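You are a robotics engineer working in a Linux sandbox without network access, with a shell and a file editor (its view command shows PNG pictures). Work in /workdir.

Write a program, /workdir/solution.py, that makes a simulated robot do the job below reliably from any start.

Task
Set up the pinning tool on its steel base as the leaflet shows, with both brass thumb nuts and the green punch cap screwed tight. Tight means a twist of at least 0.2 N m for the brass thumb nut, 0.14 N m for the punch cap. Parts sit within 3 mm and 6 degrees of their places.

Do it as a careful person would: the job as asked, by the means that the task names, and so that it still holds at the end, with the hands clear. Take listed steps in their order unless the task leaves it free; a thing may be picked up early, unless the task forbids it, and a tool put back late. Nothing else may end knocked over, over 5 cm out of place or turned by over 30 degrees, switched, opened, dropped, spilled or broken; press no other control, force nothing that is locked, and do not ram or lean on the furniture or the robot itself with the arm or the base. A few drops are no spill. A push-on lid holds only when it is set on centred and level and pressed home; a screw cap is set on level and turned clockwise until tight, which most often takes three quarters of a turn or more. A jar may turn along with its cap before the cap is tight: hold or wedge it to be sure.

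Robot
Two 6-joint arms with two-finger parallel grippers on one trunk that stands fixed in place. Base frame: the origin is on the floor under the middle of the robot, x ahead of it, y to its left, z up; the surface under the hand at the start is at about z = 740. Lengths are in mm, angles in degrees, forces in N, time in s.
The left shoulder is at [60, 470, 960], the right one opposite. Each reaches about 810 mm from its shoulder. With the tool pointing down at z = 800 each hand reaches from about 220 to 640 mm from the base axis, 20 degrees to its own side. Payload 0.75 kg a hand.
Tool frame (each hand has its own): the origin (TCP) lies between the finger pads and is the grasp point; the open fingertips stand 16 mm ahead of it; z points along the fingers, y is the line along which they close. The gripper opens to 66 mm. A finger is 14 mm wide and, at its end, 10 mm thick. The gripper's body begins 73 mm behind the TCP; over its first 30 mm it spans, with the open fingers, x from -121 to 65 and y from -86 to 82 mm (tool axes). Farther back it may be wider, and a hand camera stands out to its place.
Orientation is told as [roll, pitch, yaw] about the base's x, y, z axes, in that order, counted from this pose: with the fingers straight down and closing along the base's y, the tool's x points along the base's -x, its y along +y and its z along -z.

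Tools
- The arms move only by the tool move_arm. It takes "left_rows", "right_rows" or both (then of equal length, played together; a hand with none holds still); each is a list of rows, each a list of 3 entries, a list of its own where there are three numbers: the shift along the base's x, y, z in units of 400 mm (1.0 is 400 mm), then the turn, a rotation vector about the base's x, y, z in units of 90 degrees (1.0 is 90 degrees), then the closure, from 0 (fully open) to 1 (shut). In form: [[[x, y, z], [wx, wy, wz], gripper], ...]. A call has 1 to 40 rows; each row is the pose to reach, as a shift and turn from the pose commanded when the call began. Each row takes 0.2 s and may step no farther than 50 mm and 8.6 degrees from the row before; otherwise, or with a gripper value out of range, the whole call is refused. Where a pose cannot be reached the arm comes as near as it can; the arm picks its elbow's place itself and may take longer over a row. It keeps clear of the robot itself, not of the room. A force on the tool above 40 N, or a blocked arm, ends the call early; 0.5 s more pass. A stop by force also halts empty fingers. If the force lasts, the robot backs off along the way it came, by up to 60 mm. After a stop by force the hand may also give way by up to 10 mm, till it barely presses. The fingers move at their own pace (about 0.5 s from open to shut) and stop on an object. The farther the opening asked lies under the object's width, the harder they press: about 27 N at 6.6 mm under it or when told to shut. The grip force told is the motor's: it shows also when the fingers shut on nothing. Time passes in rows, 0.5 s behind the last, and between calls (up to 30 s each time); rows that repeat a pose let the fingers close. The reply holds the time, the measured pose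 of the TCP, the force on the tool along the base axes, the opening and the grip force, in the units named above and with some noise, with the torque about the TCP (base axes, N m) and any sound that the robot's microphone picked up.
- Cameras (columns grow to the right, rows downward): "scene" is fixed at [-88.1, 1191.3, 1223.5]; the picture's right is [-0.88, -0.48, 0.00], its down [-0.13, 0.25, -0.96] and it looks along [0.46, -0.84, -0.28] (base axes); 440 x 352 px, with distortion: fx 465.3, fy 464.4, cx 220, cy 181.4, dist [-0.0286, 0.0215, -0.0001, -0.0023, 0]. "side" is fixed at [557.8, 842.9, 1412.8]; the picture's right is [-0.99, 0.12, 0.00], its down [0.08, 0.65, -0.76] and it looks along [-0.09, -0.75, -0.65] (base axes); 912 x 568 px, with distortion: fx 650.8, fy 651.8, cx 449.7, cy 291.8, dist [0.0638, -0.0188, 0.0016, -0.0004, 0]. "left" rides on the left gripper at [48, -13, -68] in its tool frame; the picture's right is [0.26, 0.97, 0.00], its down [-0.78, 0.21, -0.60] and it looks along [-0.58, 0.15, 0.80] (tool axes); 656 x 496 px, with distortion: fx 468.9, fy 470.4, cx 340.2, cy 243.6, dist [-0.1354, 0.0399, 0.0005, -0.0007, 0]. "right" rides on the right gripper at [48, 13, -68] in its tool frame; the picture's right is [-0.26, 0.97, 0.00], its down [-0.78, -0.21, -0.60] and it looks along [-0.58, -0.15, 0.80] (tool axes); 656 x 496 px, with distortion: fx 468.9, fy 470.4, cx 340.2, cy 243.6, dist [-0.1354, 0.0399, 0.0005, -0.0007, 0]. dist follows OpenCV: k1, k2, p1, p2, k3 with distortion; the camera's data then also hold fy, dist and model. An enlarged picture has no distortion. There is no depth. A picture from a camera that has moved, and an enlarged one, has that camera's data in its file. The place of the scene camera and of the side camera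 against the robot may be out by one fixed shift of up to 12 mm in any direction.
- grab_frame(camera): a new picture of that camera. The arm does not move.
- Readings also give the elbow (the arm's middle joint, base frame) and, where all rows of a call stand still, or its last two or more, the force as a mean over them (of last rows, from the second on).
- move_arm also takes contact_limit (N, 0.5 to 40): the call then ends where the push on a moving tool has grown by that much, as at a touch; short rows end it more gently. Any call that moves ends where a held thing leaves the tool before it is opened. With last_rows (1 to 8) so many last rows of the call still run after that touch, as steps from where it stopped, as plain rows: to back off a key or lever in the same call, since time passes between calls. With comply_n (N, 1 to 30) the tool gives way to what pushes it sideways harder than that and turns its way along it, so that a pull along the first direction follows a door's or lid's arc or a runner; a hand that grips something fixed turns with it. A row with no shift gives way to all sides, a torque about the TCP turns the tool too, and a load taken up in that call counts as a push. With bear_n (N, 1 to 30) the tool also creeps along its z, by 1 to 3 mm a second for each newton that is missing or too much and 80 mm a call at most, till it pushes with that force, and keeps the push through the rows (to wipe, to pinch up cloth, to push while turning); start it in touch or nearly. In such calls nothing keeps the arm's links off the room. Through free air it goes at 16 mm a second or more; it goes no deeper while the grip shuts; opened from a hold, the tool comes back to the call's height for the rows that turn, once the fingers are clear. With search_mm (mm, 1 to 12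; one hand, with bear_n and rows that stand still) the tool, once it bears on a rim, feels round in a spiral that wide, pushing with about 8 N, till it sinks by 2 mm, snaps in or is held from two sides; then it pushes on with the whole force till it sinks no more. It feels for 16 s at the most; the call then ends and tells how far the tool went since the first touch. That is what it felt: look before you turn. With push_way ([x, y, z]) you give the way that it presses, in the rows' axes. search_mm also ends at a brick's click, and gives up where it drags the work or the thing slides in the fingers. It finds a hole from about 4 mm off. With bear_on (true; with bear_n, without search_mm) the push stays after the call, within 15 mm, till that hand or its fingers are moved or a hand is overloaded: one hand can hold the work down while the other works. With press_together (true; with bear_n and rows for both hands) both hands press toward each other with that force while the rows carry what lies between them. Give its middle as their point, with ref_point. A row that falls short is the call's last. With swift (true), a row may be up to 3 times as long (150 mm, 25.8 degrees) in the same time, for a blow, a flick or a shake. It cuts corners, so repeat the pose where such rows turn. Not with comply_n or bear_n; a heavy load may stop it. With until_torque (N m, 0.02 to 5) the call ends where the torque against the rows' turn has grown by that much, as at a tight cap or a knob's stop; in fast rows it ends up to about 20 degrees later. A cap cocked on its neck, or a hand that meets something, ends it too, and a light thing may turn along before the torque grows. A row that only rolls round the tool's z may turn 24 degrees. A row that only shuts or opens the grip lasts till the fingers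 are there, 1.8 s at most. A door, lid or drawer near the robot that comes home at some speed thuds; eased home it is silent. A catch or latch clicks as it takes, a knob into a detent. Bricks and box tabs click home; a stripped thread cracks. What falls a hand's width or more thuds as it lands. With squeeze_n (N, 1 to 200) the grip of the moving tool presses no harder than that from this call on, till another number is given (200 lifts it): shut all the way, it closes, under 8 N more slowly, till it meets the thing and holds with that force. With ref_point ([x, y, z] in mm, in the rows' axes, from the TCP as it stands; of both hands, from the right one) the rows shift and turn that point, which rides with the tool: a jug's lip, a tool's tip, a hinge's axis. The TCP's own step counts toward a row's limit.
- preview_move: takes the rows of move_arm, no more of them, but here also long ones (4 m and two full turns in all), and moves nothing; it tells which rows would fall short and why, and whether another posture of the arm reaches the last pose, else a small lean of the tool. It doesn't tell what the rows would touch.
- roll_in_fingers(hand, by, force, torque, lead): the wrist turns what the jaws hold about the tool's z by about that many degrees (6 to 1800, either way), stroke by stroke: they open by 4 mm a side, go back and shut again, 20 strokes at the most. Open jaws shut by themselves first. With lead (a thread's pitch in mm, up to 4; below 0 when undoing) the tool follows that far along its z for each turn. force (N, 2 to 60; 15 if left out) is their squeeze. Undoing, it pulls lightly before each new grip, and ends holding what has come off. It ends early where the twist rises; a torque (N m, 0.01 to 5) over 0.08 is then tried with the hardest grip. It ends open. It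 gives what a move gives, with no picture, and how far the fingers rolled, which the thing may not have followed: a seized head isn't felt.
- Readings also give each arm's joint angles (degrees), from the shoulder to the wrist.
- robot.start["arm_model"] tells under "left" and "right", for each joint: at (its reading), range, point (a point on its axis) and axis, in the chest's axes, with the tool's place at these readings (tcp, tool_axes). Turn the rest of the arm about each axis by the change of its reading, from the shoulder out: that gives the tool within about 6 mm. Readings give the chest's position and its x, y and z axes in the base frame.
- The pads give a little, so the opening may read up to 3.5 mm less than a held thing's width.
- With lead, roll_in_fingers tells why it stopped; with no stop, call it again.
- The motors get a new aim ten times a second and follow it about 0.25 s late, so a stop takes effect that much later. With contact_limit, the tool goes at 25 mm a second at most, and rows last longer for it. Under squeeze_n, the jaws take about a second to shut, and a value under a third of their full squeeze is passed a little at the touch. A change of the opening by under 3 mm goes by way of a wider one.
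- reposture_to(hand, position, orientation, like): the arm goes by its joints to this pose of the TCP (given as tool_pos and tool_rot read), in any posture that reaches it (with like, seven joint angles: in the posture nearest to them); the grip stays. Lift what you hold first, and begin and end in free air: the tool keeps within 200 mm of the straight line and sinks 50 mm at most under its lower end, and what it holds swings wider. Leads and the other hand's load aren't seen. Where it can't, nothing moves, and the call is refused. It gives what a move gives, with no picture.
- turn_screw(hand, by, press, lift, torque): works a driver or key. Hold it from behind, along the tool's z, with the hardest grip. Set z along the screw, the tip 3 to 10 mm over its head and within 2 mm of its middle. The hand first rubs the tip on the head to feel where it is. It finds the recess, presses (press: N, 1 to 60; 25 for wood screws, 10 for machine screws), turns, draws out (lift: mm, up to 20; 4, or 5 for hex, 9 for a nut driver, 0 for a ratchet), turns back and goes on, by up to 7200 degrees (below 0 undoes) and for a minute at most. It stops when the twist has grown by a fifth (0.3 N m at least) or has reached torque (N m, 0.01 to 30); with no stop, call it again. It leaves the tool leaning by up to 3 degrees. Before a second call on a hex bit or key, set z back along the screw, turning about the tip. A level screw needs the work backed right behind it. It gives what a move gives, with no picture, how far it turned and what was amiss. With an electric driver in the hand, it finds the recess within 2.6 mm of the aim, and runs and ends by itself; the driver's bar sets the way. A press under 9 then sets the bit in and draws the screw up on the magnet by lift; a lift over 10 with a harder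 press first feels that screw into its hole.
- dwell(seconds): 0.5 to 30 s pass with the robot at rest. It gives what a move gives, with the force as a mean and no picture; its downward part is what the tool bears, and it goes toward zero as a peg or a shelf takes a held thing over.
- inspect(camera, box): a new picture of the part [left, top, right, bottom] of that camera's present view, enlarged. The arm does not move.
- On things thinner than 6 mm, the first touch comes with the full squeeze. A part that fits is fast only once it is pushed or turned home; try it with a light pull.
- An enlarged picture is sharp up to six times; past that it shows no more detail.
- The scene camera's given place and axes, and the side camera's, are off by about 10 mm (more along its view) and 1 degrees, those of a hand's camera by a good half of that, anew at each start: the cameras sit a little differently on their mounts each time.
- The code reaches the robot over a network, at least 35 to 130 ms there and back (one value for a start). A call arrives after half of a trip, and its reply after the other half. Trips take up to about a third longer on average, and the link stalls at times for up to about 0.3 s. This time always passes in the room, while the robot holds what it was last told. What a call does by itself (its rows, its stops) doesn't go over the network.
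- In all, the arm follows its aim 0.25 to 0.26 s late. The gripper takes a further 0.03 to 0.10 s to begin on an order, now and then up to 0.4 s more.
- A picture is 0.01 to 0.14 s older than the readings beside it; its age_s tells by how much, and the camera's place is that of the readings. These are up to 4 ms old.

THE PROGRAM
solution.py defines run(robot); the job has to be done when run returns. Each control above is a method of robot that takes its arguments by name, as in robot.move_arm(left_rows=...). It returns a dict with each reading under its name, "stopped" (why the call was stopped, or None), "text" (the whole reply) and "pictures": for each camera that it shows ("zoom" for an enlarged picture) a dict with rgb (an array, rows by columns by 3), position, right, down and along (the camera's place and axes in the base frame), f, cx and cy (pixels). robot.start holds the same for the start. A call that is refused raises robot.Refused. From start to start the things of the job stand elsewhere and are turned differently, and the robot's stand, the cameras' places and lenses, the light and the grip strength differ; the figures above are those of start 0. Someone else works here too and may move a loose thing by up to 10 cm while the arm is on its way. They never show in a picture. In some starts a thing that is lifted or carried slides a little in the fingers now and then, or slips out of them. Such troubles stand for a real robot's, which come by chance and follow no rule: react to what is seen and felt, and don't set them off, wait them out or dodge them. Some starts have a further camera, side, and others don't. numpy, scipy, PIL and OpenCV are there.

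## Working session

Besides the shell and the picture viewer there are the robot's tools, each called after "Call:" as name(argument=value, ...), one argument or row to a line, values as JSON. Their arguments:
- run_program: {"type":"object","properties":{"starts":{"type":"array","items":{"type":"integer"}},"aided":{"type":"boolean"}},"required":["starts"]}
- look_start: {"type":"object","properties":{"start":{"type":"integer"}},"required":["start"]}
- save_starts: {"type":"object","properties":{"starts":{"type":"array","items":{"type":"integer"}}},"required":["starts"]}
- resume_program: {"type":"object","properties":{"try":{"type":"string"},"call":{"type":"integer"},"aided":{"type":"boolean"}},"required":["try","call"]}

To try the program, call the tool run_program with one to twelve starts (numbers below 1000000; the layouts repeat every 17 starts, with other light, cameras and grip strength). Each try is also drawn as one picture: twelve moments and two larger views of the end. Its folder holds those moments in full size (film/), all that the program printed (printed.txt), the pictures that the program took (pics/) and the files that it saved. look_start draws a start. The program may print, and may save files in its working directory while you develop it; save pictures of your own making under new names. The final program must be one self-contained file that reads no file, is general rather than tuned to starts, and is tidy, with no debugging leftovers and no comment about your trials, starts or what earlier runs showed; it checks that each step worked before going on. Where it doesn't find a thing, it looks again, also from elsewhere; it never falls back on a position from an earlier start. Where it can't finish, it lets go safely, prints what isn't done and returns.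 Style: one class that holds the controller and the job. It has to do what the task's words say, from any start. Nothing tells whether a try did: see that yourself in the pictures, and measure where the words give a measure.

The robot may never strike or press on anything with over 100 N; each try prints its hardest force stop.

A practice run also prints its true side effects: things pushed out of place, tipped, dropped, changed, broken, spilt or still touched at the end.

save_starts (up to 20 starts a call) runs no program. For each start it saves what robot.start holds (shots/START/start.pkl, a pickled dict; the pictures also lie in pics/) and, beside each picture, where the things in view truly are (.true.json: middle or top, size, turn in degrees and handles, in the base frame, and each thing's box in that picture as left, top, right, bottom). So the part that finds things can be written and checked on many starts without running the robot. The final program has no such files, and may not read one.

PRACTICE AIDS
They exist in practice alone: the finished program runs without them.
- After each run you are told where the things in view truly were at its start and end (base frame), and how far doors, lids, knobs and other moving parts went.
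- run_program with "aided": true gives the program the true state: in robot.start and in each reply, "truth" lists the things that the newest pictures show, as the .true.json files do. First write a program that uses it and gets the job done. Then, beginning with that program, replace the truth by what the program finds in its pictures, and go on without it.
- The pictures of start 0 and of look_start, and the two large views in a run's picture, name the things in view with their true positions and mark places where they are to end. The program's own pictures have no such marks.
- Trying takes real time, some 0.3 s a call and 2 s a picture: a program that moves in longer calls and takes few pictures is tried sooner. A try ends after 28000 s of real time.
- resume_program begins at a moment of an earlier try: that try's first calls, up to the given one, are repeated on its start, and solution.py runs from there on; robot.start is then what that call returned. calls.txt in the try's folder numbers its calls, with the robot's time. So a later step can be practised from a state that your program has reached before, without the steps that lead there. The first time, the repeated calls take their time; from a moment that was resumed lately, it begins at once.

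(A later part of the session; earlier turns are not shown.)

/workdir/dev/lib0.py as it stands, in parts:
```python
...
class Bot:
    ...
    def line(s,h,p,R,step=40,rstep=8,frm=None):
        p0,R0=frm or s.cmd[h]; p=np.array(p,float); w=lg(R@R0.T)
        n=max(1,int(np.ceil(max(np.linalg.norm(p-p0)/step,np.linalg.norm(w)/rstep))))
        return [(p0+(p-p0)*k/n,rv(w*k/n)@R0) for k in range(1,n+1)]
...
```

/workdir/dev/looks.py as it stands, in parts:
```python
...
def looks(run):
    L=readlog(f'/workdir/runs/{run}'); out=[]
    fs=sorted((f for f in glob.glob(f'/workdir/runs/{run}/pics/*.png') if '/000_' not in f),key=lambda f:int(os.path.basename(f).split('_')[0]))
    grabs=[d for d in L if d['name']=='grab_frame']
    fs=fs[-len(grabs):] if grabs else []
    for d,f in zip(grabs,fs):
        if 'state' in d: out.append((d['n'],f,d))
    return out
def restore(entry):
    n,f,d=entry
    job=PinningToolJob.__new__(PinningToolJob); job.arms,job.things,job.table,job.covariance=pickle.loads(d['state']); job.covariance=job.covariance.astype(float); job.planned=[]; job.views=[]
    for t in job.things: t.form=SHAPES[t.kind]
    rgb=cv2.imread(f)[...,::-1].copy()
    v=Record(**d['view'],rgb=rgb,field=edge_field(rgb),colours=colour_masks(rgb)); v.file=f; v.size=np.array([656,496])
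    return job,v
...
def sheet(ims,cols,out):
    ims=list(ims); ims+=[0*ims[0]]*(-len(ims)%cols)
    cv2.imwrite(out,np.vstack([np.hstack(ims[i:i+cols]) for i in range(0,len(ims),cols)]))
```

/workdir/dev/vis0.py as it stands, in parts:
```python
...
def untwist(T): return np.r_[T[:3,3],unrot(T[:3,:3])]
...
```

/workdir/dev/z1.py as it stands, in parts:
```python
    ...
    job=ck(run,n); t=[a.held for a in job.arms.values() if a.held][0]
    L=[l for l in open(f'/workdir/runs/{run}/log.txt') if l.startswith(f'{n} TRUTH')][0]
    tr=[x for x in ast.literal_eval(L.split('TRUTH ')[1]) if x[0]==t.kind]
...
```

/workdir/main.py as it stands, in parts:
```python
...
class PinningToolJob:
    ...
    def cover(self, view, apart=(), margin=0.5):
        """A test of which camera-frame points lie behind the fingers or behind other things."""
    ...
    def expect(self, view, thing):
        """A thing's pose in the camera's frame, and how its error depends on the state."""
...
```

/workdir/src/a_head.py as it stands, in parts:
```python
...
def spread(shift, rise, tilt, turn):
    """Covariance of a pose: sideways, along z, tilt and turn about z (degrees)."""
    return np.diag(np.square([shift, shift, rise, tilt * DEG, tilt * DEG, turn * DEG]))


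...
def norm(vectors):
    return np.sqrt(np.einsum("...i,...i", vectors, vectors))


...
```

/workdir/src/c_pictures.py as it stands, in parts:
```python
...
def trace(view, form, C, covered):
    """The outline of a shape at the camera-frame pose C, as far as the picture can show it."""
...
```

```bash
cd /workdir; cat dev/v1.py; echo ------; cat dev/looks.py; echo ------; cat dev/harness.py; echo ------; cat solution.py; echo -----; cat dev/fresh.py; ls runs | tail -20
```

```text
# shape refinement: python v1.py kind
import sys; sys.path.insert(0,'/workdir/dev')
from looks import *
cv2.setNumThreads(1)
FAM={
'cap':(lambda p: shape(turned=[(0,0,[(p[0],0),(p[1],p[2]),(p[3],p[4]),(p[5],p[4]),(p[5],35-p[6]),(p[5]-p[6],35)])]),[15.9,15.8,21.9,14.3,23.4,7.2,1.1]),
'nut':(lambda p: shape(turned=[(0,0,[(p[0],0),(p[0],p[1]),(p[2],p[1]),(p[2],15-p[3]),(p[2]-p[4],15)])],holes=through([(0,0,p[5])],15)),[8,5.2,13.8,1.4,.8,4.4]),
'punch':(lambda p: shape(turned=[(0,0,[(p[0],0),(p[0],p[1]),(p[2],p[3]),(p[2],p[4]),(p[5],p[4]),(p[5],44-p[6]),(p[5]-p[6],44)])]),[2,4.9,3.9,7.8,34,7.4,.8]),
'pillar':(lambda p: shape(turned=[(0,0,[(p[0]-p[1],0),(p[0],p[2]),(p[0],85-p[2]),(p[0]-p[1],85)])]),[6,1.5,1.5]),
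'bush':(lambda p: shape(turned=[(0,0,[(p[0]-p[1],0),(p[0],p[1]),(p[0],24-p[1]),(p[0]-p[1],24)])],holes=through([(0,0,p[2])],24)),[8,1,3]),
'bar':(lambda p: shape([(0,0,164,44,0,14)],[(0,-8,[(p[0],14),(p[0],p[1]-p[2]),(p[0]-p[2],p[1])])],through(both_sides(68,0,p[3]),14)+[(0,-8,p[4],p[1],1)],[[(23,.7,14),(42.7,.7,14),(34,-17.4,14),(23,.7,14)]],step=2.5),[10,24,.6,7,5.3]),
'spring':(lambda p: shape(turned=[(0,0,[(p[0],0),(p[0],40)])],holes=through([(0,0,p[1])],40)),[10.9,6.75]),
}
def collect(kind,runs,most=14):
    D=[]
    for run in runs:
        for e in looks(run):
            job,v=restore(e)
            for t in job.of(kind):
                if t.pose is None or t.holder: continue
                if t.placed:
                    z=(inv(job.of('base')[0].pose)@t.pose)[2,3]
                    if kind=='nut':
                        tr=[x for x in e[2]['truth'] if NAME.get(x['name'])=='nut' and norm(x['centre'][:2]-t.pose[:2,3])<8]
                        if not tr or tr[0]['foot_top_z'][0]!=781: continue
                        t.pose[2,3]+=41-z
                C,r=job.expect(v,t)
                if C[2,3]>170: continue
                cov=own_axes(t.pose)@spread(1.2,.1,.2,2)@own_axes(t.pose).T; res=job.sight(v,t,C,cov)
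                if res and res.score>.3 and res.share>.4: v.colours=None; D.append((job,v,t,res.pose,cov,job.cover(v,[t])))
    return D[::max(1,len(D)//most)]
def scores(form,D):
    return np.array([(lambda r: r.score if r else 0)(fit(v,form,C,cov,cv)) for job,v,t,C,cov,cv in D])
if __name__=='__main__':
    kind=sys.argv[1]; D=collect(kind,sys.argv[2:]); f,p=FAM[kind]; p=np.array(p,float)
    print(kind,len(D),'now',scores(SHAPES[kind],D)); best=scores(f(p),D).mean()
    for st in(.6,.3,.15):
        for _ in range(2):
            for i in range(len(p)):
                for sg in(1,-1):
                    q=p.copy(); q[i]+=sg*st
                    if q[i]<=.05: continue
                    s=scores(f(q),D).mean()
                    if s>best+.001: best,p=s,q; break
    print(p,best,scores(f(p),D))
------
# load all "look" pictures of a run with the state after the look
from off import *
import os
def looks(run):
    L=readlog(f'/workdir/runs/{run}'); out=[]
    fs=sorted((f for f in glob.glob(f'/workdir/runs/{run}/pics/*.png') if '/000_' not in f),key=lambda f:int(os.path.basename(f).split('_')[0]))
    grabs=[d for d in L if d['name']=='grab_frame']
    fs=fs[-len(grabs):] if grabs else []
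    for d,f in zip(grabs,fs):
        if 'state' in d: out.append((d['n'],f,d))
    return out
def restore(entry):
    n,f,d=entry
    job=PinningToolJob.__new__(PinningToolJob); job.arms,job.things,job.table,job.covariance=pickle.loads(d['state']); job.covariance=job.covariance.astype(float); job.planned=[]; job.views=[]
    for t in job.things: t.form=SHAPES[t.kind]
    rgb=cv2.imread(f)[...,::-1].copy()
    v=Record(**d['view'],rgb=rgb,field=edge_field(rgb),colours=colour_masks(rgb)); v.file=f; v.size=np.array([656,496])
    return job,v
def crop(job,v,thing,size=200,scale=2,C=None,form=None):
    C=job.expect(v,thing)[0] if C is None else C; form=form or thing.form
    im=draw(job,v,[(form,C,job.cover(v,[thing]),(255,0,255))],scale,.7)
    c=project(v,apply(C,form.middle[None]))[0]*scale; h=size*scale//2
    im=cv2.copyMakeBorder(im,h,h,h,h,cv2.BORDER_CONSTANT); x,y=np.clip(c,0,[656*scale,496*scale]).astype(int)
    return im[y:y+2*h,x:x+2*h]
def sheet(ims,cols,out):
    ims=list(ims); ims+=[0*ims[0]]*(-len(ims)%cols)
    cv2.imwrite(out,np.vstack([np.hstack(ims[i:i+cols]) for i in range(0,len(ims),cols)]))
------
import fcntl,resource,sys,pickle,time,traceback,os
os.environ.setdefault('OMP_NUM_THREADS','1')
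sys.path[:0]=['/workdir','/workdir/dev']
from main import *
import main
cv2.setNumThreads(1)
np.set_printoptions(precision=2,suppress=True,linewidth=220)
NAME={'tool base':'base','nest block':'nest','anvil bush':'bush','strap clamp':'clamp','brass thumb nut':'nut','guide pillar':'pillar','die spring':'spring','top bar':'bar','punch':'punch','punch cap':'cap','leaflet':'leaflet'}
class Rec:
    def __init__(s,robot,n=0): s._r=robot; s.start=robot.start; s.Refused=robot.Refused; s.n=n; s.L=[]; s.f=open('log.txt','w',buffering=1); s.truth=[]; s.t=0; s.L.append({**{k:v for k,v in robot.start.items() if k!='pictures'},'name':'start','n':n,'pics':{c:{k:v for k,v in p.items() if k!='rgb'} for c,p in robot.start.get('pictures',{}).items()}})
    def flush(s):
        with open('log.pkl','ab') as f: pickle.dump(s.L,f)
        s.L=[]
    def __getattr__(s,name):
        def call(**kw):
            rep=getattr(s._r,name)(**kw); s.n+=1; s.t=rep.get('t',s.t)
            d={k:v for k,v in rep.items() if k!='pictures'}; d['pics']={c:{k:v for k,v in p.items() if k!='rgb'} for c,p in rep.get('pictures',{}).items()}
            d.update(name=name,n=s.n,kw=kw); s.L.append(d)
            if rep.get('truth'): s.truth=rep['truth']
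            txt=rep.get('text','')
            extra=[l for l in txt.split('\n') if l and not l.startswith(('t:','left_','right_','chest','truth','stops so far')) and 'joints allow' not in l]
            if name!='grab_frame' and extra: s.f.write(f'{s.n} TEXT {extra}\n')
            return rep
        return call
def fmt(w):
    if isinstance(w,(float,np.floating)): return f'{w:.2f}'
    return str(w).replace('np.float64','').replace('\n',' ')
def snapshot(job):
    forms=[t.form for t in job.things]
    for t in job.things: t.form=None
    r=pickle.dumps((job.arms,job.things,job.table,job.covariance.astype(np.float32)))
    for t,f in zip(job.things,forms): t.form=f
    return r
class Dev(PinningToolJob):
    def do_step(s,step):
        super().do_step(step); s.truth([step.kind,'base']); s.checkpoint(step.kind+str(step.place[0]))
    def candidates(s,*a):
        with open(f'/tmp/lock{os.getpid()%2}','w') as f:
            fcntl.flock(f,fcntl.LOCK_EX); return super().candidates(*a)
    def survey(s):
        super().survey(); s.truth(); s.checkpoint('survey')
    def recover(s):
        s.truth(); s.checkpoint('recover'); super().recover()
    def debug_stroke(s,hand,k): pass
    def log(s,*w): s.robot.f.write(f'{s.robot.n} '+' '.join(fmt(x) for x in w)+'\n')
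    def play(s,hand,commands,*a,**k):
        r=super().play(hand,commands,*a,**k); arm=s.arms[hand]
        s.robot.L[-1]['ctl']=dict(hand=hand,command=commands[-1].copy(),q=arm.q.copy(),aim=arm.aim.copy(),bias=arm.bias.copy(),off=arm.offset+arm.wander,held=arm.held and arm.held.name)
        return r
    def absorb(s,view,doubts=None):
        r=super().absorb(view,doubts)
        if doubts is not None and s.robot.L: s.robot.L[-1]['state']=snapshot(s); s.robot.L[-1]['view']={k:v for k,v in vars(view).items() if k not in('rgb','field','colours')}
        return r
    def truth(s,kinds=None):
        s.log('TRUTH',[(NAME[t['name']],t['centre'],t['yaw'],t['tilt'],t['foot_top_z']) for t in s.robot.truth if t['name'] in NAME and (not kinds or NAME[t['name']] in kinds)])
    def checkpoint(s,tag):
        s.log('CHECKPOINT',tag,'t',s.robot.t,'cpu',time.process_time(),'MB',resource.getrusage(0).ru_maxrss//1000)
        d={k:v for k,v in vars(s).items() if k not in('robot','views')}
        if s.views and not os.path.exists('views.pkl'): pickle.dump(s.views,open('views.pkl','wb'))
        pickle.dump(d,open(f'ck_{s.robot.n}.pkl','wb')); s.robot.flush()
    @classmethod
    def resume(cls,robot,run,n):
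        s=cls.__new__(cls); vars(s).update(pickle.load(open(f'/workdir/runs/{run}/ck_{n}.pkl','rb'))); s.robot=Rec(robot,n); vars(s).setdefault('guesses',[])
        s.views=pickle.load(open(f'/workdir/runs/{run}/views.pkl','rb'))
        for h,a in s.arms.items():
            for k,v in dict(synced=True,angles=robot.start[h+'_joint angles'],force=np.zeros(3),mishaps=[]).items(): vars(a).setdefault(k,v)
        for t in s.things:
            t.form=SHAPES[t.kind]
            if isinstance(t.placed,Record): t.placed=[x for x in STEPS if x.kind==t.kind and x.place[0]==t.placed.place[0]][0]
            for k,v in dict(last=None,doubted=False,lost=False,score=0).items(): vars(t).setdefault(k,v)
        return s
def guarded(job,f):
    try: f()
    except Exception: tb=traceback.format_exc(); job.log(tb); print(tb[-600:])
    job.checkpoint('end')

class Chaos(Dev):
    """drops every part once on its way"""
    def __init__(s,robot,kinds=None,screw=False):
        super().__init__(robot); s.dropped=set(); s.kinds=kinds; s.screw=screw
        s.rng=np.random.default_rng(int(abs(robot.start['left_tool_pos'][0]*1000+robot.start['right_tool_pos'][1]*77))+int(time.time())//3600)
    def travel(s,hand,T,opening=None):
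        t=s.arms[hand].held
        if t and t.name not in s.dropped and (s.kinds is None or t.kind in s.kinds):
            s.dropped.add(t.name); s.frac=s.rng.uniform(0,.35) if s.rng.random()<.65 else s.rng.uniform(.35,.9); s.log('CHAOS',t.name,s.frac)
        try: super().travel(hand,T,opening)
        finally: s.frac=None
    frac=None
    shove=True
    def insert(s,thing,step,option):
        if s.shove and thing.name in s.dropped:
            s.shove=False
            if s.rng.random()<.4:
                b=s.of('base')[0]; a=s.rng.uniform(0,6.28); b.pose=pose(s.rng.uniform(25,80)*np.array([np.cos(a),np.sin(a),0]))@b.pose@spin(Z,s.rng.uniform(-15,15)); s.log('SHOVE',b.pose[:3,3])
        return super().insert(thing,step,option)
    def play(s,hand,commands,*a,**k):
        if s.frac is None or not s.arms[hand].held: return super().play(hand,commands,*a,**k)
        n=min(int(s.frac*len(commands)),34); s.frac=None; real=s.robot._r
        class Fake:
            def move_arm(_,**kw):
                rows=kw[hand+'_rows'][:n+4]; rows=[[r[0],r[1],r[2] if i<n else max(0,1-(s.arms[hand].width+14)/66)] for i,r in enumerate(rows)]
                rep=dict(real.move_arm(**{hand+'_rows':rows})); rep['stopped']=rep['stopped'] or 'fake drop'; return rep
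        s.robot._r=Fake()
        try: return super().play(hand,commands,*a,**k)
        finally: s.robot._r=real
    def tighten(s,thing,step):
        return super().tighten(thing,step) if s.screw else 'left'
    def check_clamp(s,hand,nut):
        if s.screw: super().check_clamp(hand,nut)
    def persist(s,action,*a):
        try: return super().persist(action,*a)
        except Trouble as t:
            s.log('GAVEUP',t); print('GAVEUP',t)
            if action.__name__!='do_step' or a[0].kind in('nest','pillar','bar') or any(x.held for x in s.arms.values()): raise
    def search(s,thing):
        super().search(thing); s.log('SEARCH',thing.name,None if thing.pose is None else (middle_of(thing.form,thing.pose).round(),thing.pose[:3,2].round(2))); s.truth([thing.kind]); s.checkpoint('search')
------
import sys; sys.path.insert(0,'/workdir/dev')
from harness import *
def run(robot):
    job=Dev(Rec(robot))
    def f():
        job.start_arms(); job.survey()
        for t in job.of('cap')+job.of('spring')+job.of('punch'):
            P=job.picks(t,t.pose); done=[]
            for o in P[:40]:
                T=t.pose@o.flip@o.grip
                if any(norm(untwist(inv(T)@U)[3:])<22*DEG for U in done) or len(done)>=(3 if t.kind!='punch' else 1): continue
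                done.append(T); job.log('PROBE',t.name,o.hand)
                try:
                    job.travel(o.hand,T@pose(-STANDOFF*Z),o.opening)
                    for back in (50,25,3):
                        job.slide(o.hand,T@pose(-back*Z)); job.learn(o.hand)
                        keep=t.pose; t.pose=None; v=job.take_view(o.hand); job.absorb(v,{}); t.pose=keep
                        job.robot.L[-1]['state']=snapshot(job); job.log('SHOT',t.name,back)
                    job.slide(o.hand,T@pose(-50*Z))
                except Trouble as e: job.log('TROUBLE',e)
    guarded(job,f)
-----
import sys; sys.path.insert(0,'/workdir/dev')
from harness import *
def run(robot):
    job=Dev(Rec(robot)); guarded(job,job.run)
022_start6
022_start8
023_start0
023_start8
024_start0
024_start1
024_start14
024_start3
024_start5
024_start7
025_start17
025_start19
025_start20
025_start21
025_start24
025_start25
025_start28
025_start31
026_start14
026_start8
```

```bash
cd /workdir; cat dev/lg.sh dev/sum.sh dev/b1.py dev/x1.py dev/a4.py dev/ck.py; dev/lg.sh 026_start8 30 200 "travel\|steer" | head -80; ls runs/026_start8 runs/026_start8/pics | head -80
```

```text
#!/bin/bash
# lg.sh run [from] [to] [exclude regex]
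grep -v "travel${4:+\|$4}" /workdir/runs/$1/log.txt | awk -v a=${2:-0} -v b=${3:-99999} '$1>=a && $1<=b' | sed -e "s/\.0\([],]\)/\1/g" -e 's/  */ /g' -e "s/[(']//g" -e "s/)//g" | cut -c1-${W:-220}
#!/bin/bash
# sum.sh RUN : troubles and searches
for d in /workdir/runs/$1_start*; do echo "== $(basename $d) $(grep CHECKPOINT $d/log.txt | tail -1 | cut -d' ' -f1,3-)"; grep "TROUBLE\|GAVEUP\|SHOVE\|unsure\|Traceback\|TEXT\|SEARCH.*None${2:+\|$2}" $d/log.txt | grep -v "fake drop\|stopped in row\|the twist\|torque" | sed -e 's/np.float64//g; s/[()]//g; s/\.0,/,/g; s/  */ /g; s/array//g' | cut -c1-${W:-140} | head -${N:-16}; done
# estimate vs truth (relative) at looks
from off import *
def rel(run,a,b,held,ref):
    for d in readlog(f'/workdir/runs/{run}'):
        if a<=d['n']<=b and 'state' in d:
            job=PinningToolJob.__new__(PinningToolJob); job.arms,job.things,job.table,_=pickle.loads(d['state'])
            out={}
            for t in job.things:
                if t.name in(held,ref):
                    m=middle_of(SHAPES[t.kind],job.place_of(t)); c=[x for x in d.get('truth',[]) if NAME.get(x['name'])==t.kind]
                    if c: x=min(c,key=lambda x:norm(x['centre']-m)); out[t.name]=(m-x['centre'],x['tilt'],np.degrees(np.arccos(min(1,job.place_of(t)[2,2]))))
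            print(d['n'],{k:(v[0].round(1),v[1],v[2].round(1)) for k,v in out.items()},'rel',out[held][0]-out[ref][0] if len(out)==2 else '')
if __name__=='__main__':
    a=sys.argv; rel(a[1],int(a[2]),int(a[3]),a[4],a[5])
# x1.py run:n[,n..] ... -> overlay sheet of looks
import sys; sys.path.insert(0,'/workdir/dev')
from looks import *
ims=[]
for a in sys.argv[2:]:
    run,ns=a.split(':'); E={e[0]:e for e in looks(run)}
    for n in ns.split(','):
        n=max(k for k in E if k<=int(n)); job,v=restore(E[n]); im=draw(job,v,None,1); cv2.putText(im,f'{run} {n}',(4,16),0,.5,(0,255,255),1); ims.append(im)
sheet(ims,int(sys.argv[1]),'/tmp/m.png')
from ck import *
from looks import *
ims=[]
run='024_start7'; job=ck(run,272); V=grabs(job,run,262,264); t=job.of('punch')[0]
T=true_pose('punch',dict(centre=[770,358,746],yaw=-121))
def show(job,v,t,C,tag):
    r=job.sight(v,t,C,spread(2,2,3,3)); 
    if not r: return
    c=project(v,apply(r.pose,t.form.middle[None]))[0]; sz=int(np.ptp(r.line.pixels,axis=0).max()*.6+8); sc=200/sz
    im=cv2.copyMakeBorder((255*(v.rgb[...,::-1]/255.)**.6).astype(np.uint8),200,200,200,200,cv2.BORDER_CONSTANT); x,y=(c+200).astype(int)
    im=cv2.resize(im[y-sz:y+sz,x-sz:x+sz],(400,400),interpolation=cv2.INTER_CUBIC)
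    off,q=nearby_edges(v,r.line.pixels,r.line.normals,2); sup=(q*np.exp(-.5*(off/.9)**2)).max(1)
    for u,s in zip(r.line.pixels,sup): cv2.circle(im,tuple(((u+200-[x-sz,y-sz]+.5)*sc).astype(int).tolist()),1,(0,255,0) if s>.5 else (0,0,255),-1)
    cv2.putText(im,f'{tag} {r.score:.2f}',(4,16),0,.5,(0,255,255),1); ims.append(im)
show(job,V[-1],t,inv(job.camera(V[-1])[0])@T,'264')
for run in ('021_start10','021_start13','021_start15','021_start16','020_start4'):
    E=looks(run); k=0
    for e in E:
        L=pickle.loads(e[2]['state'])[1]; p=[x for x in L if x.kind=='punch'][0]
        if (getattr(p,"score",0) or 0)>0.4 and e[0]>480 and not p.placed and k<3:
            job,v=restore(e); t=job.of('punch')[0]
            if (k<2)==(not t.holder): show(job,v,t,job.expect(v,t)[0],f'{run[-7:]} {e[0]}'); k+=1
sheet(ims[:15],5,'/tmp/m.png')
from off import *
import os
def ck(run,n,cls=PinningToolJob):
    s=cls.__new__(cls); vars(s).update(pickle.load(open(f'/workdir/runs/{run}/ck_{n}.pkl','rb'))); vars(s).setdefault('guesses',[])
    s.views=pickle.load(open(f'/workdir/runs/{run}/views.pkl','rb'))
    for a in s.arms.values(): vars(a).setdefault('mishaps',[])
    for t in s.things:
        t.form=SHAPES[t.kind]; vars(t).setdefault("lost",False)
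        if isinstance(t.placed,Record): t.placed=[x for x in STEPS if x.kind==t.kind and x.place[0]==t.placed.place[0]][0]
    return s
def desc(job,t,p):
    if not p or not np.isfinite(getattr(p,'total',0)): return 'X'
    return f"{p.hand[0]}{np.degrees(np.arccos(-(t.pose@p.grip)[2,2])):.0f}:{p.cost:.0f}/{getattr(p,'total',0):.0f}{'' if getattr(p,'stage',None) is None else '>'+str(p.stage[:2,3].astype(int))}"
def grabs(job,run,a,b):
    L=readlog(f'/workdir/runs/{run}'); fs=sorted((f for f in glob.glob(f'/workdir/runs/{run}/pics/*.png') if '/000_' not in f),key=lambda f:int(os.path.basename(f).split('_')[0]))
    k=len(fs)-sum(d['name']=='grab_frame' for d in L); V=[]
    for d in L[1:]:
        for h in HANDS:
            if h+'_width' in d and d['n']<=b: job.arms[h].width=d[h+'_width']
        if d['name']=='grab_frame':
            if a<=d['n']<=b:
                for c,p in d['pics'].items():
                    rgb=cv2.imread(fs[k])[...,::-1].copy(); v=job.make_view(c,dict(p,rgb=rgb)); v.rgb=rgb; v.n=d['n']; V.append(v)
            k+=1
    return V
class Loud(PinningToolJob):
    def log(s,*w): print('  ',*[f'{x:.2f}' if isinstance(x,float) else x for x in w])
def desc(job,t,p):
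    if not p or not np.isfinite(getattr(p,'total',0)): return 'X'
    return f"{p.hand[0]}{np.degrees(np.arccos(-(t.pose@p.flip@p.grip)[2,2])):.0f}{'' if p.axis is None else 'e'}:{p.cost:.0f}/{getattr(p,'total',0):.0f}{'' if getattr(p,'stage',None) is None else '>'+str(p.stage[:2,3].astype(int))+'t%d'%round(np.degrees(np.arccos(np.clip(p.stage[2,2],-1,1))))}"
35 mount 0.94
35 find rack [521.63 307.82] 0.85 0.96 6
35 find nest [334.04 -88.15] 0.81 0.82 6
35 find spring [406.9 343.43] 0.90 0.87 3
35 find spring [460.13 334.85] 0.90 0.75 5
35 find cap [373.99 266.08] 0.88 0.85 4
35 find bush [375.56 204.77] 0.86 0.91 5
35 find clamp [521.56 59.62] 0.86 0.85 6
35 find clamp [ 374.58 -189.4 ] 0.85 0.82 5
35 find nut [303.37 194.23] 0.82 0.98 4
35 find nut [434.46 224.58] 0.82 0.56 5
35 find punch [355.86 339.37] 0.81 0.69 2
35 survey [] [array[-0.06, -0.04, 0.13, -0.5 , 0.73, 1.59], array[ 0.2 , 0.16, -0.37, -1.05, 2.44, 0.18]]
35 TRUTH [base, [386, 78, 768], -18, 0, [740, 796], nest, [339, -87, 746], 57, 0, [740, 752], bush, [379, 206, 752], 51, 0, [740, 764], clamp, [526, 61, 744], -180, 0, [740, 749], pillar, [526, 368, 788], -90, 0, [746, 8
35 CHECKPOINT survey t 59.60 cpu 18.89 MB 270
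35 PROBE cap left
39 SHOT cap 50
41 SHOT cap 25
43 SHOT cap 3
44 PROBE cap left
47 SHOT cap 50
49 SHOT cap 25
51 SHOT cap 3
52 PROBE cap left
55 SHOT cap 50
57 SHOT cap 25
59 SHOT cap 3
60 PROBE spring 1 left
63 SHOT spring 1 50
65 SHOT spring 1 25
67 SHOT spring 1 3
68 PROBE spring 1 left
71 SHOT spring 1 50
73 SHOT spring 1 25
75 SHOT spring 1 3
76 PROBE spring 1 left
79 SHOT spring 1 50
81 SHOT spring 1 25
83 SHOT spring 1 3
84 PROBE spring 2 left
87 SHOT spring 2 50
89 SHOT spring 2 25
91 SHOT spring 2 3
92 PROBE spring 2 left
95 SHOT spring 2 50
97 SHOT spring 2 25
99 SHOT spring 2 3
100 PROBE spring 2 left
103 SHOT spring 2 50
105 SHOT spring 2 25
107 SHOT spring 2 3
108 PROBE punch left
111 SHOT punch 50
113 SHOT punch 25
115 SHOT punch 3
116 CHECKPOINT end t 171.50 cpu 26.22 MB 270
runs/026_start8:
calls.txt
ck_116.pkl
ck_35.pkl
film
film.png
log.pkl
log.txt
pics
printed.txt
solution.py
views.pkl

runs/026_start8/pics:
000_left.json
000_left.png
000_right.json
000_right.png
000_scene.json
000_scene.png
000_side.json
000_side.png
005_left.json
005_left.png
007_left.json
007_left.png
010_left.json
010_left.png
013_left.json
013_left.png
015_left.json
015_left.png
018_left.json
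018_left.png
020_left.json
020_left.png
022_left.json
022_left.png
026_right.json
026_right.png
029_right.json
029_right.png
031_right.json
031_right.png
034_right.json
034_right.png
036_right.json
036_right.png
039_right.json
039_right.png
041_right.json
041_right.png
043_right.json
043_right.png
048_left.json
048_left.png
051_left.json
051_left.png
053_left.json
053_left.png
058_left.json
058_left.png
060_left.json
060_left.png
062_left.json
062_left.png
067_left.json
067_left.png
070_left.json
070_left.png
072_left.json
072_left.png
077_left.json
077_left.png
079_left.json
079_left.png
081_left.json
081_left.png
086_left.json
086_left.png
```

```bash
cd /workdir/dev; cat > c1.py <<'E'
from looks import *
ims=[]
for run in ('026_start8','026_start14'):
    txt=open(f'/workdir/runs/{run}/log.txt').read().split('\n')
    shots={int(l.split()[0]):(' '.join(l.split()[2:-1]),l.split()[-1]) for l in txt if ' SHOT ' in l}
    for e in looks(run):
        name,back=shots.get(e[0],(None,None))
        if name and name.startswith(sys.argv[1]) and back in sys.argv[2].split(',') and not (run=='026_start8' and name=='spring 2'):
            job,v=restore(e); t=[x for x in job.things if x.name==name][0]
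            C=job.expect(v,t)[0]; line=trace(v,t.form,C,lambda p:np.zeros(len(p),bool))
            c=(line.pixels.min(0)+line.pixels.max(0))/2; sz=int(np.ptp(line.pixels,axis=0).max()*.58+4)
            im=cv2.copyMakeBorder((255*(v.rgb[...,::-1]/255.)**.7).astype(np.uint8),300,300,300,300,cv2.BORDER_CONSTANT); x,y=(c+300).astype(int)
            im=cv2.resize(im[y-sz:y+sz,x-sz:x+sz],(480,480),interpolation=cv2.INTER_CUBIC)
            cv2.putText(im,f'{run[-7:]} {e[0]} {back}',(4,16),0,.5,(0,255,255),1); ims.append(im)
sheet(ims[:int(sys.argv[3])],3,'/tmp/m.png')
E
python3 c1.py spring 3 9
```

```text
(no output)
```

View /tmp/m.png

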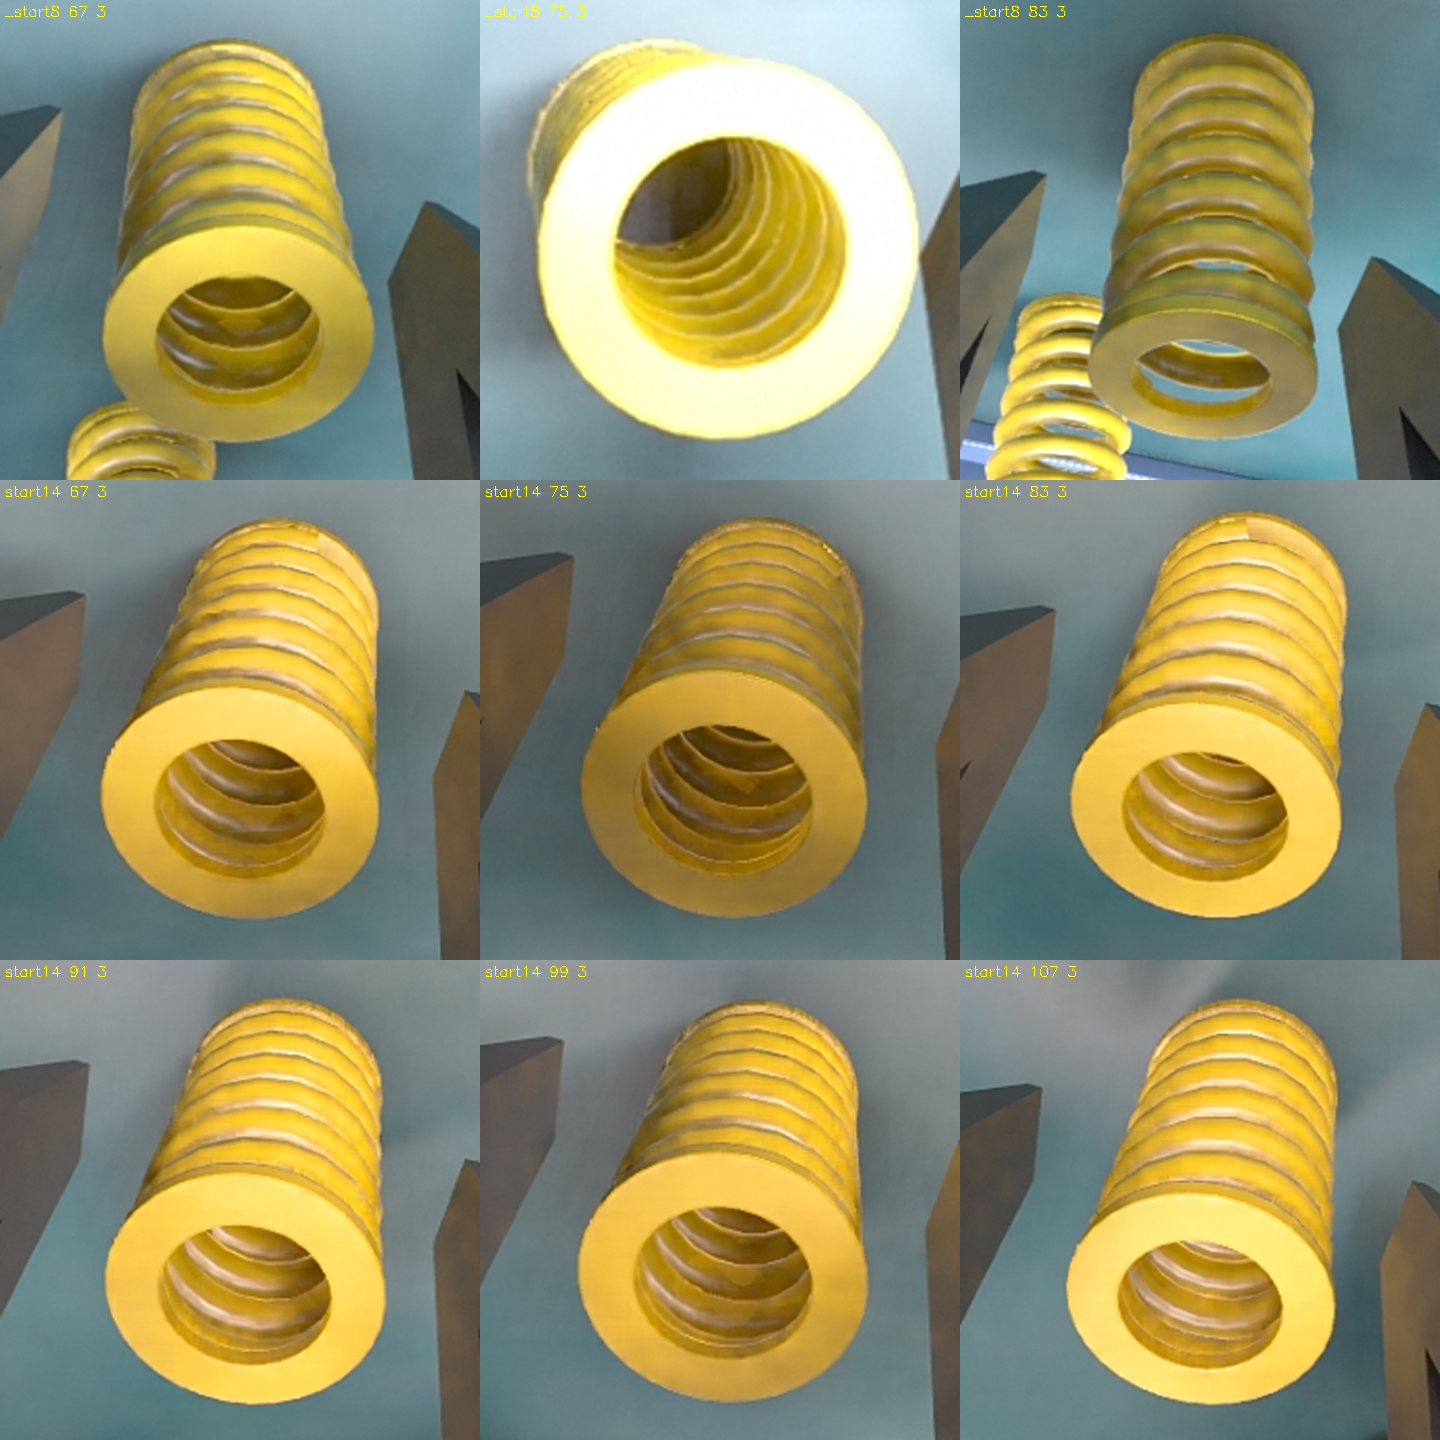

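```bash
cd /workdir/dev; python3 c1.py cap 3,25 9; cp /tmp/m.png /tmp/m2.png; cat > c2.py <<'E'
from looks import *
cv2.setNumThreads(1)
def data(kind,backs=('3','25','50')):
    D=[]
    for run in ('026_start8','026_start14'):
        txt=open(f'/workdir/runs/{run}/log.txt').read().split('\n')
        shots={int(l.split()[0]):(' '.join(l.split()[2:-1]),l.split()[-1]) for l in txt if ' SHOT ' in l}
        for e in looks(run):
            name,back=shots.get(e[0],(None,None))
            if name and name.startswith(kind) and back in backs and not (run=='026_start8' and name=='spring 2'):
                job,v=restore(e); t=[x for x in job.things if x.name==name][0]
                C,r=job.expect(v,t); v.colours=None
                D.append(Record(job=job,v=v,t=t,C=C,cov=r@job.covariance@r.T,cv=job.cover(v,[t]),tag=f'{run[-7:]} {e[0]} {back}',truth=e[2].get('truth')))
    return D
def report(form,D,cov):
    for d in D:
        r=fit(d.v,form,d.C,d.cov+cov,d.cv)
        if not r: continue
        e=untwist(inv(d.C)@r.pose); eye=inv(d.C)[:3,3]; u=eye[:2]/norm(eye[:2]); w=np.array([-u[1],u[0]])
        print(d.tag,f'score {r.score:.2f} bottom toward cam {e[:2]@u:.2f} side {e[:2]@w:.2f} z {e[2]:.2f} tilt toward {np.degrees(e[3:5]@w):.2f} side {np.degrees(-e[3:5]@u):.2f}  eye r {norm(eye[:2]):.0f} z {eye[2]:.0f}',np.sqrt(np.diag(d.cov))[:3])
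if __name__=='__main__':
    D=data(sys.argv[1]); report(SHAPES[sys.argv[1]],D,spread(3,3,4,1))
E
python3 c2.py spring; python3 c2.py cap; python3 c2.py punch
```

```text
_start8 63 50 score 0.92 bottom toward cam -0.05 side 0.23 z 0.65 tilt toward 0.41 side 0.07  eye r 47 z 146 [0.13 0.11 0.15]
_start8 65 25 score 0.82 bottom toward cam -1.61 side 0.10 z -0.06 tilt toward 2.30 side 0.13  eye r 46 z 123 [0.13 0.11 0.13]
_start8 67 3 score 0.72 bottom toward cam -1.32 side 0.43 z 0.05 tilt toward 2.08 side -0.37  eye r 47 z 100 [0.16 0.12 0.14]
_start8 71 50 score 0.91 bottom toward cam 0.12 side -0.48 z 1.69 tilt toward 0.18 side 0.12  eye r 18 z 156 [0.11 0.1  0.13]
_start8 73 25 score 0.89 bottom toward cam 0.36 side -0.73 z 1.49 tilt toward 0.03 side 0.57  eye r 16 z 134 [0.11 0.1  0.12]
_start8 75 3 score 0.85 bottom toward cam -0.35 side -0.49 z 0.95 tilt toward 1.12 side 0.50  eye r 19 z 113 [0.12 0.1  0.12]
_start8 79 50 score 0.82 bottom toward cam 0.71 side -0.09 z 0.53 tilt toward 0.86 side 0.04  eye r 84 z 127 [0.15 0.11 0.13]
_start8 81 25 score 0.77 bottom toward cam 0.25 side -0.00 z -0.48 tilt toward -0.28 side -0.03  eye r 74 z 103 [0.2  0.13 0.14]
_start8 83 3 score 0.67 bottom toward cam -0.67 side -0.08 z -0.85 tilt toward 0.62 side 0.08  eye r 68 z 83 [0.2  0.12 0.13]
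start14 63 50 score 0.87 bottom toward cam -2.16 side -0.07 z -0.56 tilt toward 2.98 side 0.44  eye r 44 z 146 [0.24 0.18 0.25]
start14 65 25 score 0.77 bottom toward cam -2.88 side -0.04 z -0.97 tilt toward 3.42 side 0.40  eye r 46 z 121 [0.23 0.18 0.22]
start14 67 3 score 0.78 bottom toward cam -1.33 side 0.26 z -0.65 tilt toward 1.94 side 0.05  eye r 44 z 100 [0.27 0.19 0.23]
start14 71 50 score 0.85 bottom toward cam -2.24 side -0.19 z -0.57 tilt toward 3.22 side 0.46  eye r 37 z 150 [0.28 0.24 0.29]
start14 73 25 score 0.85 bottom toward cam -0.29 side 0.02 z -0.18 tilt toward 0.71 side 0.02  eye r 39 z 125 [0.27 0.22 0.26]
start14 75 3 score 0.73 bottom toward cam -2.62 side -0.16 z -0.94 tilt toward 3.66 side 0.23  eye r 41 z 102 [0.3  0.22 0.26]
start14 79 50 score 0.85 bottom toward cam -2.05 side -0.69 z -0.46 tilt toward 3.26 side 0.56  eye r 52 z 144 [0.2  0.22 0.22]
start14 81 25 score 0.74 bottom toward cam -2.34 side -0.71 z -0.67 tilt toward 3.54 side 0.43  eye r 52 z 119 [0.19 0.21 0.19]
start14 83 3 score 0.64 bottom toward cam -1.39 side -0.80 z -0.51 tilt toward 2.86 side 0.49  eye r 49 z 97 [0.19 0.22 0.18]
start14 87 50 score 0.86 bottom toward cam -2.46 side -0.21 z -0.29 tilt toward 3.37 side 0.07  eye r 44 z 148 [0.12 0.13 0.15]
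start14 89 25 score 0.87 bottom toward cam -1.25 side -0.28 z 0.09 tilt toward 2.12 side 0.14  eye r 44 z 120 [0.13 0.14 0.15]
start14 91 3 score 0.82 bottom toward cam -1.19 side -0.24 z -0.09 tilt toward 1.98 side 0.06  eye r 44 z 99 [0.14 0.15 0.15]
start14 95 50 score 0.86 bottom toward cam -2.51 side -0.04 z -0.40 tilt toward 3.38 side -0.06  eye r 35 z 149 [0.11 0.12 0.14]
start14 97 25 score 0.88 bottom toward cam -1.32 side -0.17 z -0.27 tilt toward 1.87 side 0.17  eye r 40 z 125 [0.11 0.12 0.12]
start14 99 3 score 0.83 bottom toward cam -1.31 side -0.20 z -0.32 tilt toward 2.03 side 0.16  eye r 40 z 103 [0.11 0.12 0.12]
start14 103 50 score 0.90 bottom toward cam -1.60 side -0.20 z -0.29 tilt toward 2.06 side 0.14  eye r 52 z 144 [0.12 0.13 0.15]
start14 105 25 score 0.86 bottom toward cam -1.88 side -0.06 z -0.49 tilt toward 2.25 side 0.01  eye r 51 z 119 [0.13 0.16 0.16]
start14 107 3 score 0.78 bottom toward cam -1.80 side 0.07 z -0.36 tilt toward 2.20 side -0.07  eye r 48 z 97 [0.15 0.17 0.17]
_start8 39 50 score 0.79 bottom toward cam -1.11 side -0.15 z -3.41 tilt toward -0.45 side 0.20  eye r 46 z 135 [0.14 0.14 0.17]
_start8 41 25 score 0.72 bottom toward cam -1.21 side -0.07 z -2.42 tilt toward -0.24 side 0.02  eye r 47 z 109 [0.16 0.16 0.19]
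_start8 43 3 score 0.68 bottom toward cam -1.14 side -0.11 z -1.85 tilt toward -0.15 side -0.08  eye r 48 z 88 [0.16 0.17 0.17]
_start8 47 50 score 0.76 bottom toward cam -1.75 side -0.07 z -2.44 tilt toward -0.19 side 0.09  eye r 78 z 119 [0.17 0.13 0.16]
_start8 49 25 score 0.70 bottom toward cam -1.57 side -0.02 z -2.06 tilt toward -0.54 side -0.11  eye r 70 z 96 [0.2  0.16 0.17]
_start8 51 3 score 0.68 bottom toward cam -1.17 side 0.14 z -1.55 tilt toward -0.78 side -0.16  eye r 64 z 74 [0.21 0.17 0.16]
_start8 55 50 score 0.77 bottom toward cam -0.25 side -0.32 z -3.31 tilt toward -0.29 side 0.28  eye r 15 z 144 [0.14 0.14 0.21]
_start8 57 25 score 0.72 bottom toward cam -0.21 side -0.28 z -2.94 tilt toward -0.30 side 0.15  eye r 18 z 121 [0.13 0.14 0.17]
_start8 59 3 score 0.71 bottom toward cam -0.24 side -0.26 z -2.44 tilt toward -0.29 side 0.13  eye r 21 z 100 [0.13 0.14 0.15]
start14 39 50 score 0.78 bottom toward cam -0.82 side 0.02 z -3.37 tilt toward -0.49 side -0.09  eye r 45 z 135 [0.17 0.14 0.2 ]
start14 41 25 score 0.72 bottom toward cam -1.04 side 0.16 z -2.39 tilt toward -0.18 side -0.61  eye r 48 z 107 [0.16 0.15 0.18]
start14 43 3 score 0.71 bottom toward cam -0.77 side 0.06 z -1.78 tilt toward -0.34 side -0.15  eye r 43 z 89 [0.17 0.16 0.17]
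start14 47 50 score 0.76 bottom toward cam -0.62 side -0.20 z -3.60 tilt toward -0.84 side -0.13  eye r 37 z 135 [0.17 0.14 0.22]
start14 49 25 score 0.75 bottom toward cam -1.04 side -0.72 z -3.33 tilt toward -1.03 side -0.06  eye r 38 z 112 [0.16 0.21 0.18]
start14 51 3 score 0.73 bottom toward cam -1.13 side -1.30 z -2.16 tilt toward -0.31 side -0.01  eye r 39 z 91 [0.18 0.4  0.18]
start14 55 50 score 0.73 bottom toward cam -1.34 side 0.56 z -2.25 tilt toward -0.73 side -0.15  eye r 89 z 109 [0.19 0.16 0.16]
start14 57 25 score 0.74 bottom toward cam -0.69 side 0.65 z -1.62 tilt toward -0.69 side -0.22  eye r 78 z 86 [0.19 0.16 0.15]
start14 59 3 score 0.67 bottom toward cam -0.27 side 0.73 z -1.10 tilt toward -0.65 side -0.35  eye r 71 z 66 [0.19 0.16 0.14]
_start8 111 50 score 0.78 bottom toward cam -1.32 side 0.44 z -1.91 tilt toward -1.82 side -0.46  eye r 120 z 99 [0.18 0.5  0.35]
_start8 113 25 score 0.69 bottom toward cam -0.07 side 0.77 z -0.98 tilt toward -0.00 side -1.40  eye r 93 z 97 [0.15 0.5  0.34]
_start8 115 3 score 0.66 bottom toward cam -0.24 side 0.88 z -0.95 tilt toward 0.35 side -1.24  eye r 71 z 95 [0.18 0.5  0.35]
start14 111 50 score 0.87 bottom toward cam -1.72 side -0.35 z 0.13 tilt toward -0.38 side 0.24  eye r 127 z 11 [0.27 0.18 0.19]
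start14 113 25 score 0.82 bottom toward cam -2.21 side -0.34 z 0.27 tilt toward -1.15 side 0.18  eye r 105 z 9 [0.23 0.19 0.18]
start14 115 3 score 0.77 bottom toward cam -0.32 side -0.51 z -0.37 tilt toward -1.45 side 0.76  eye r 83 z 6 [0.2  0.21 0.18]
```

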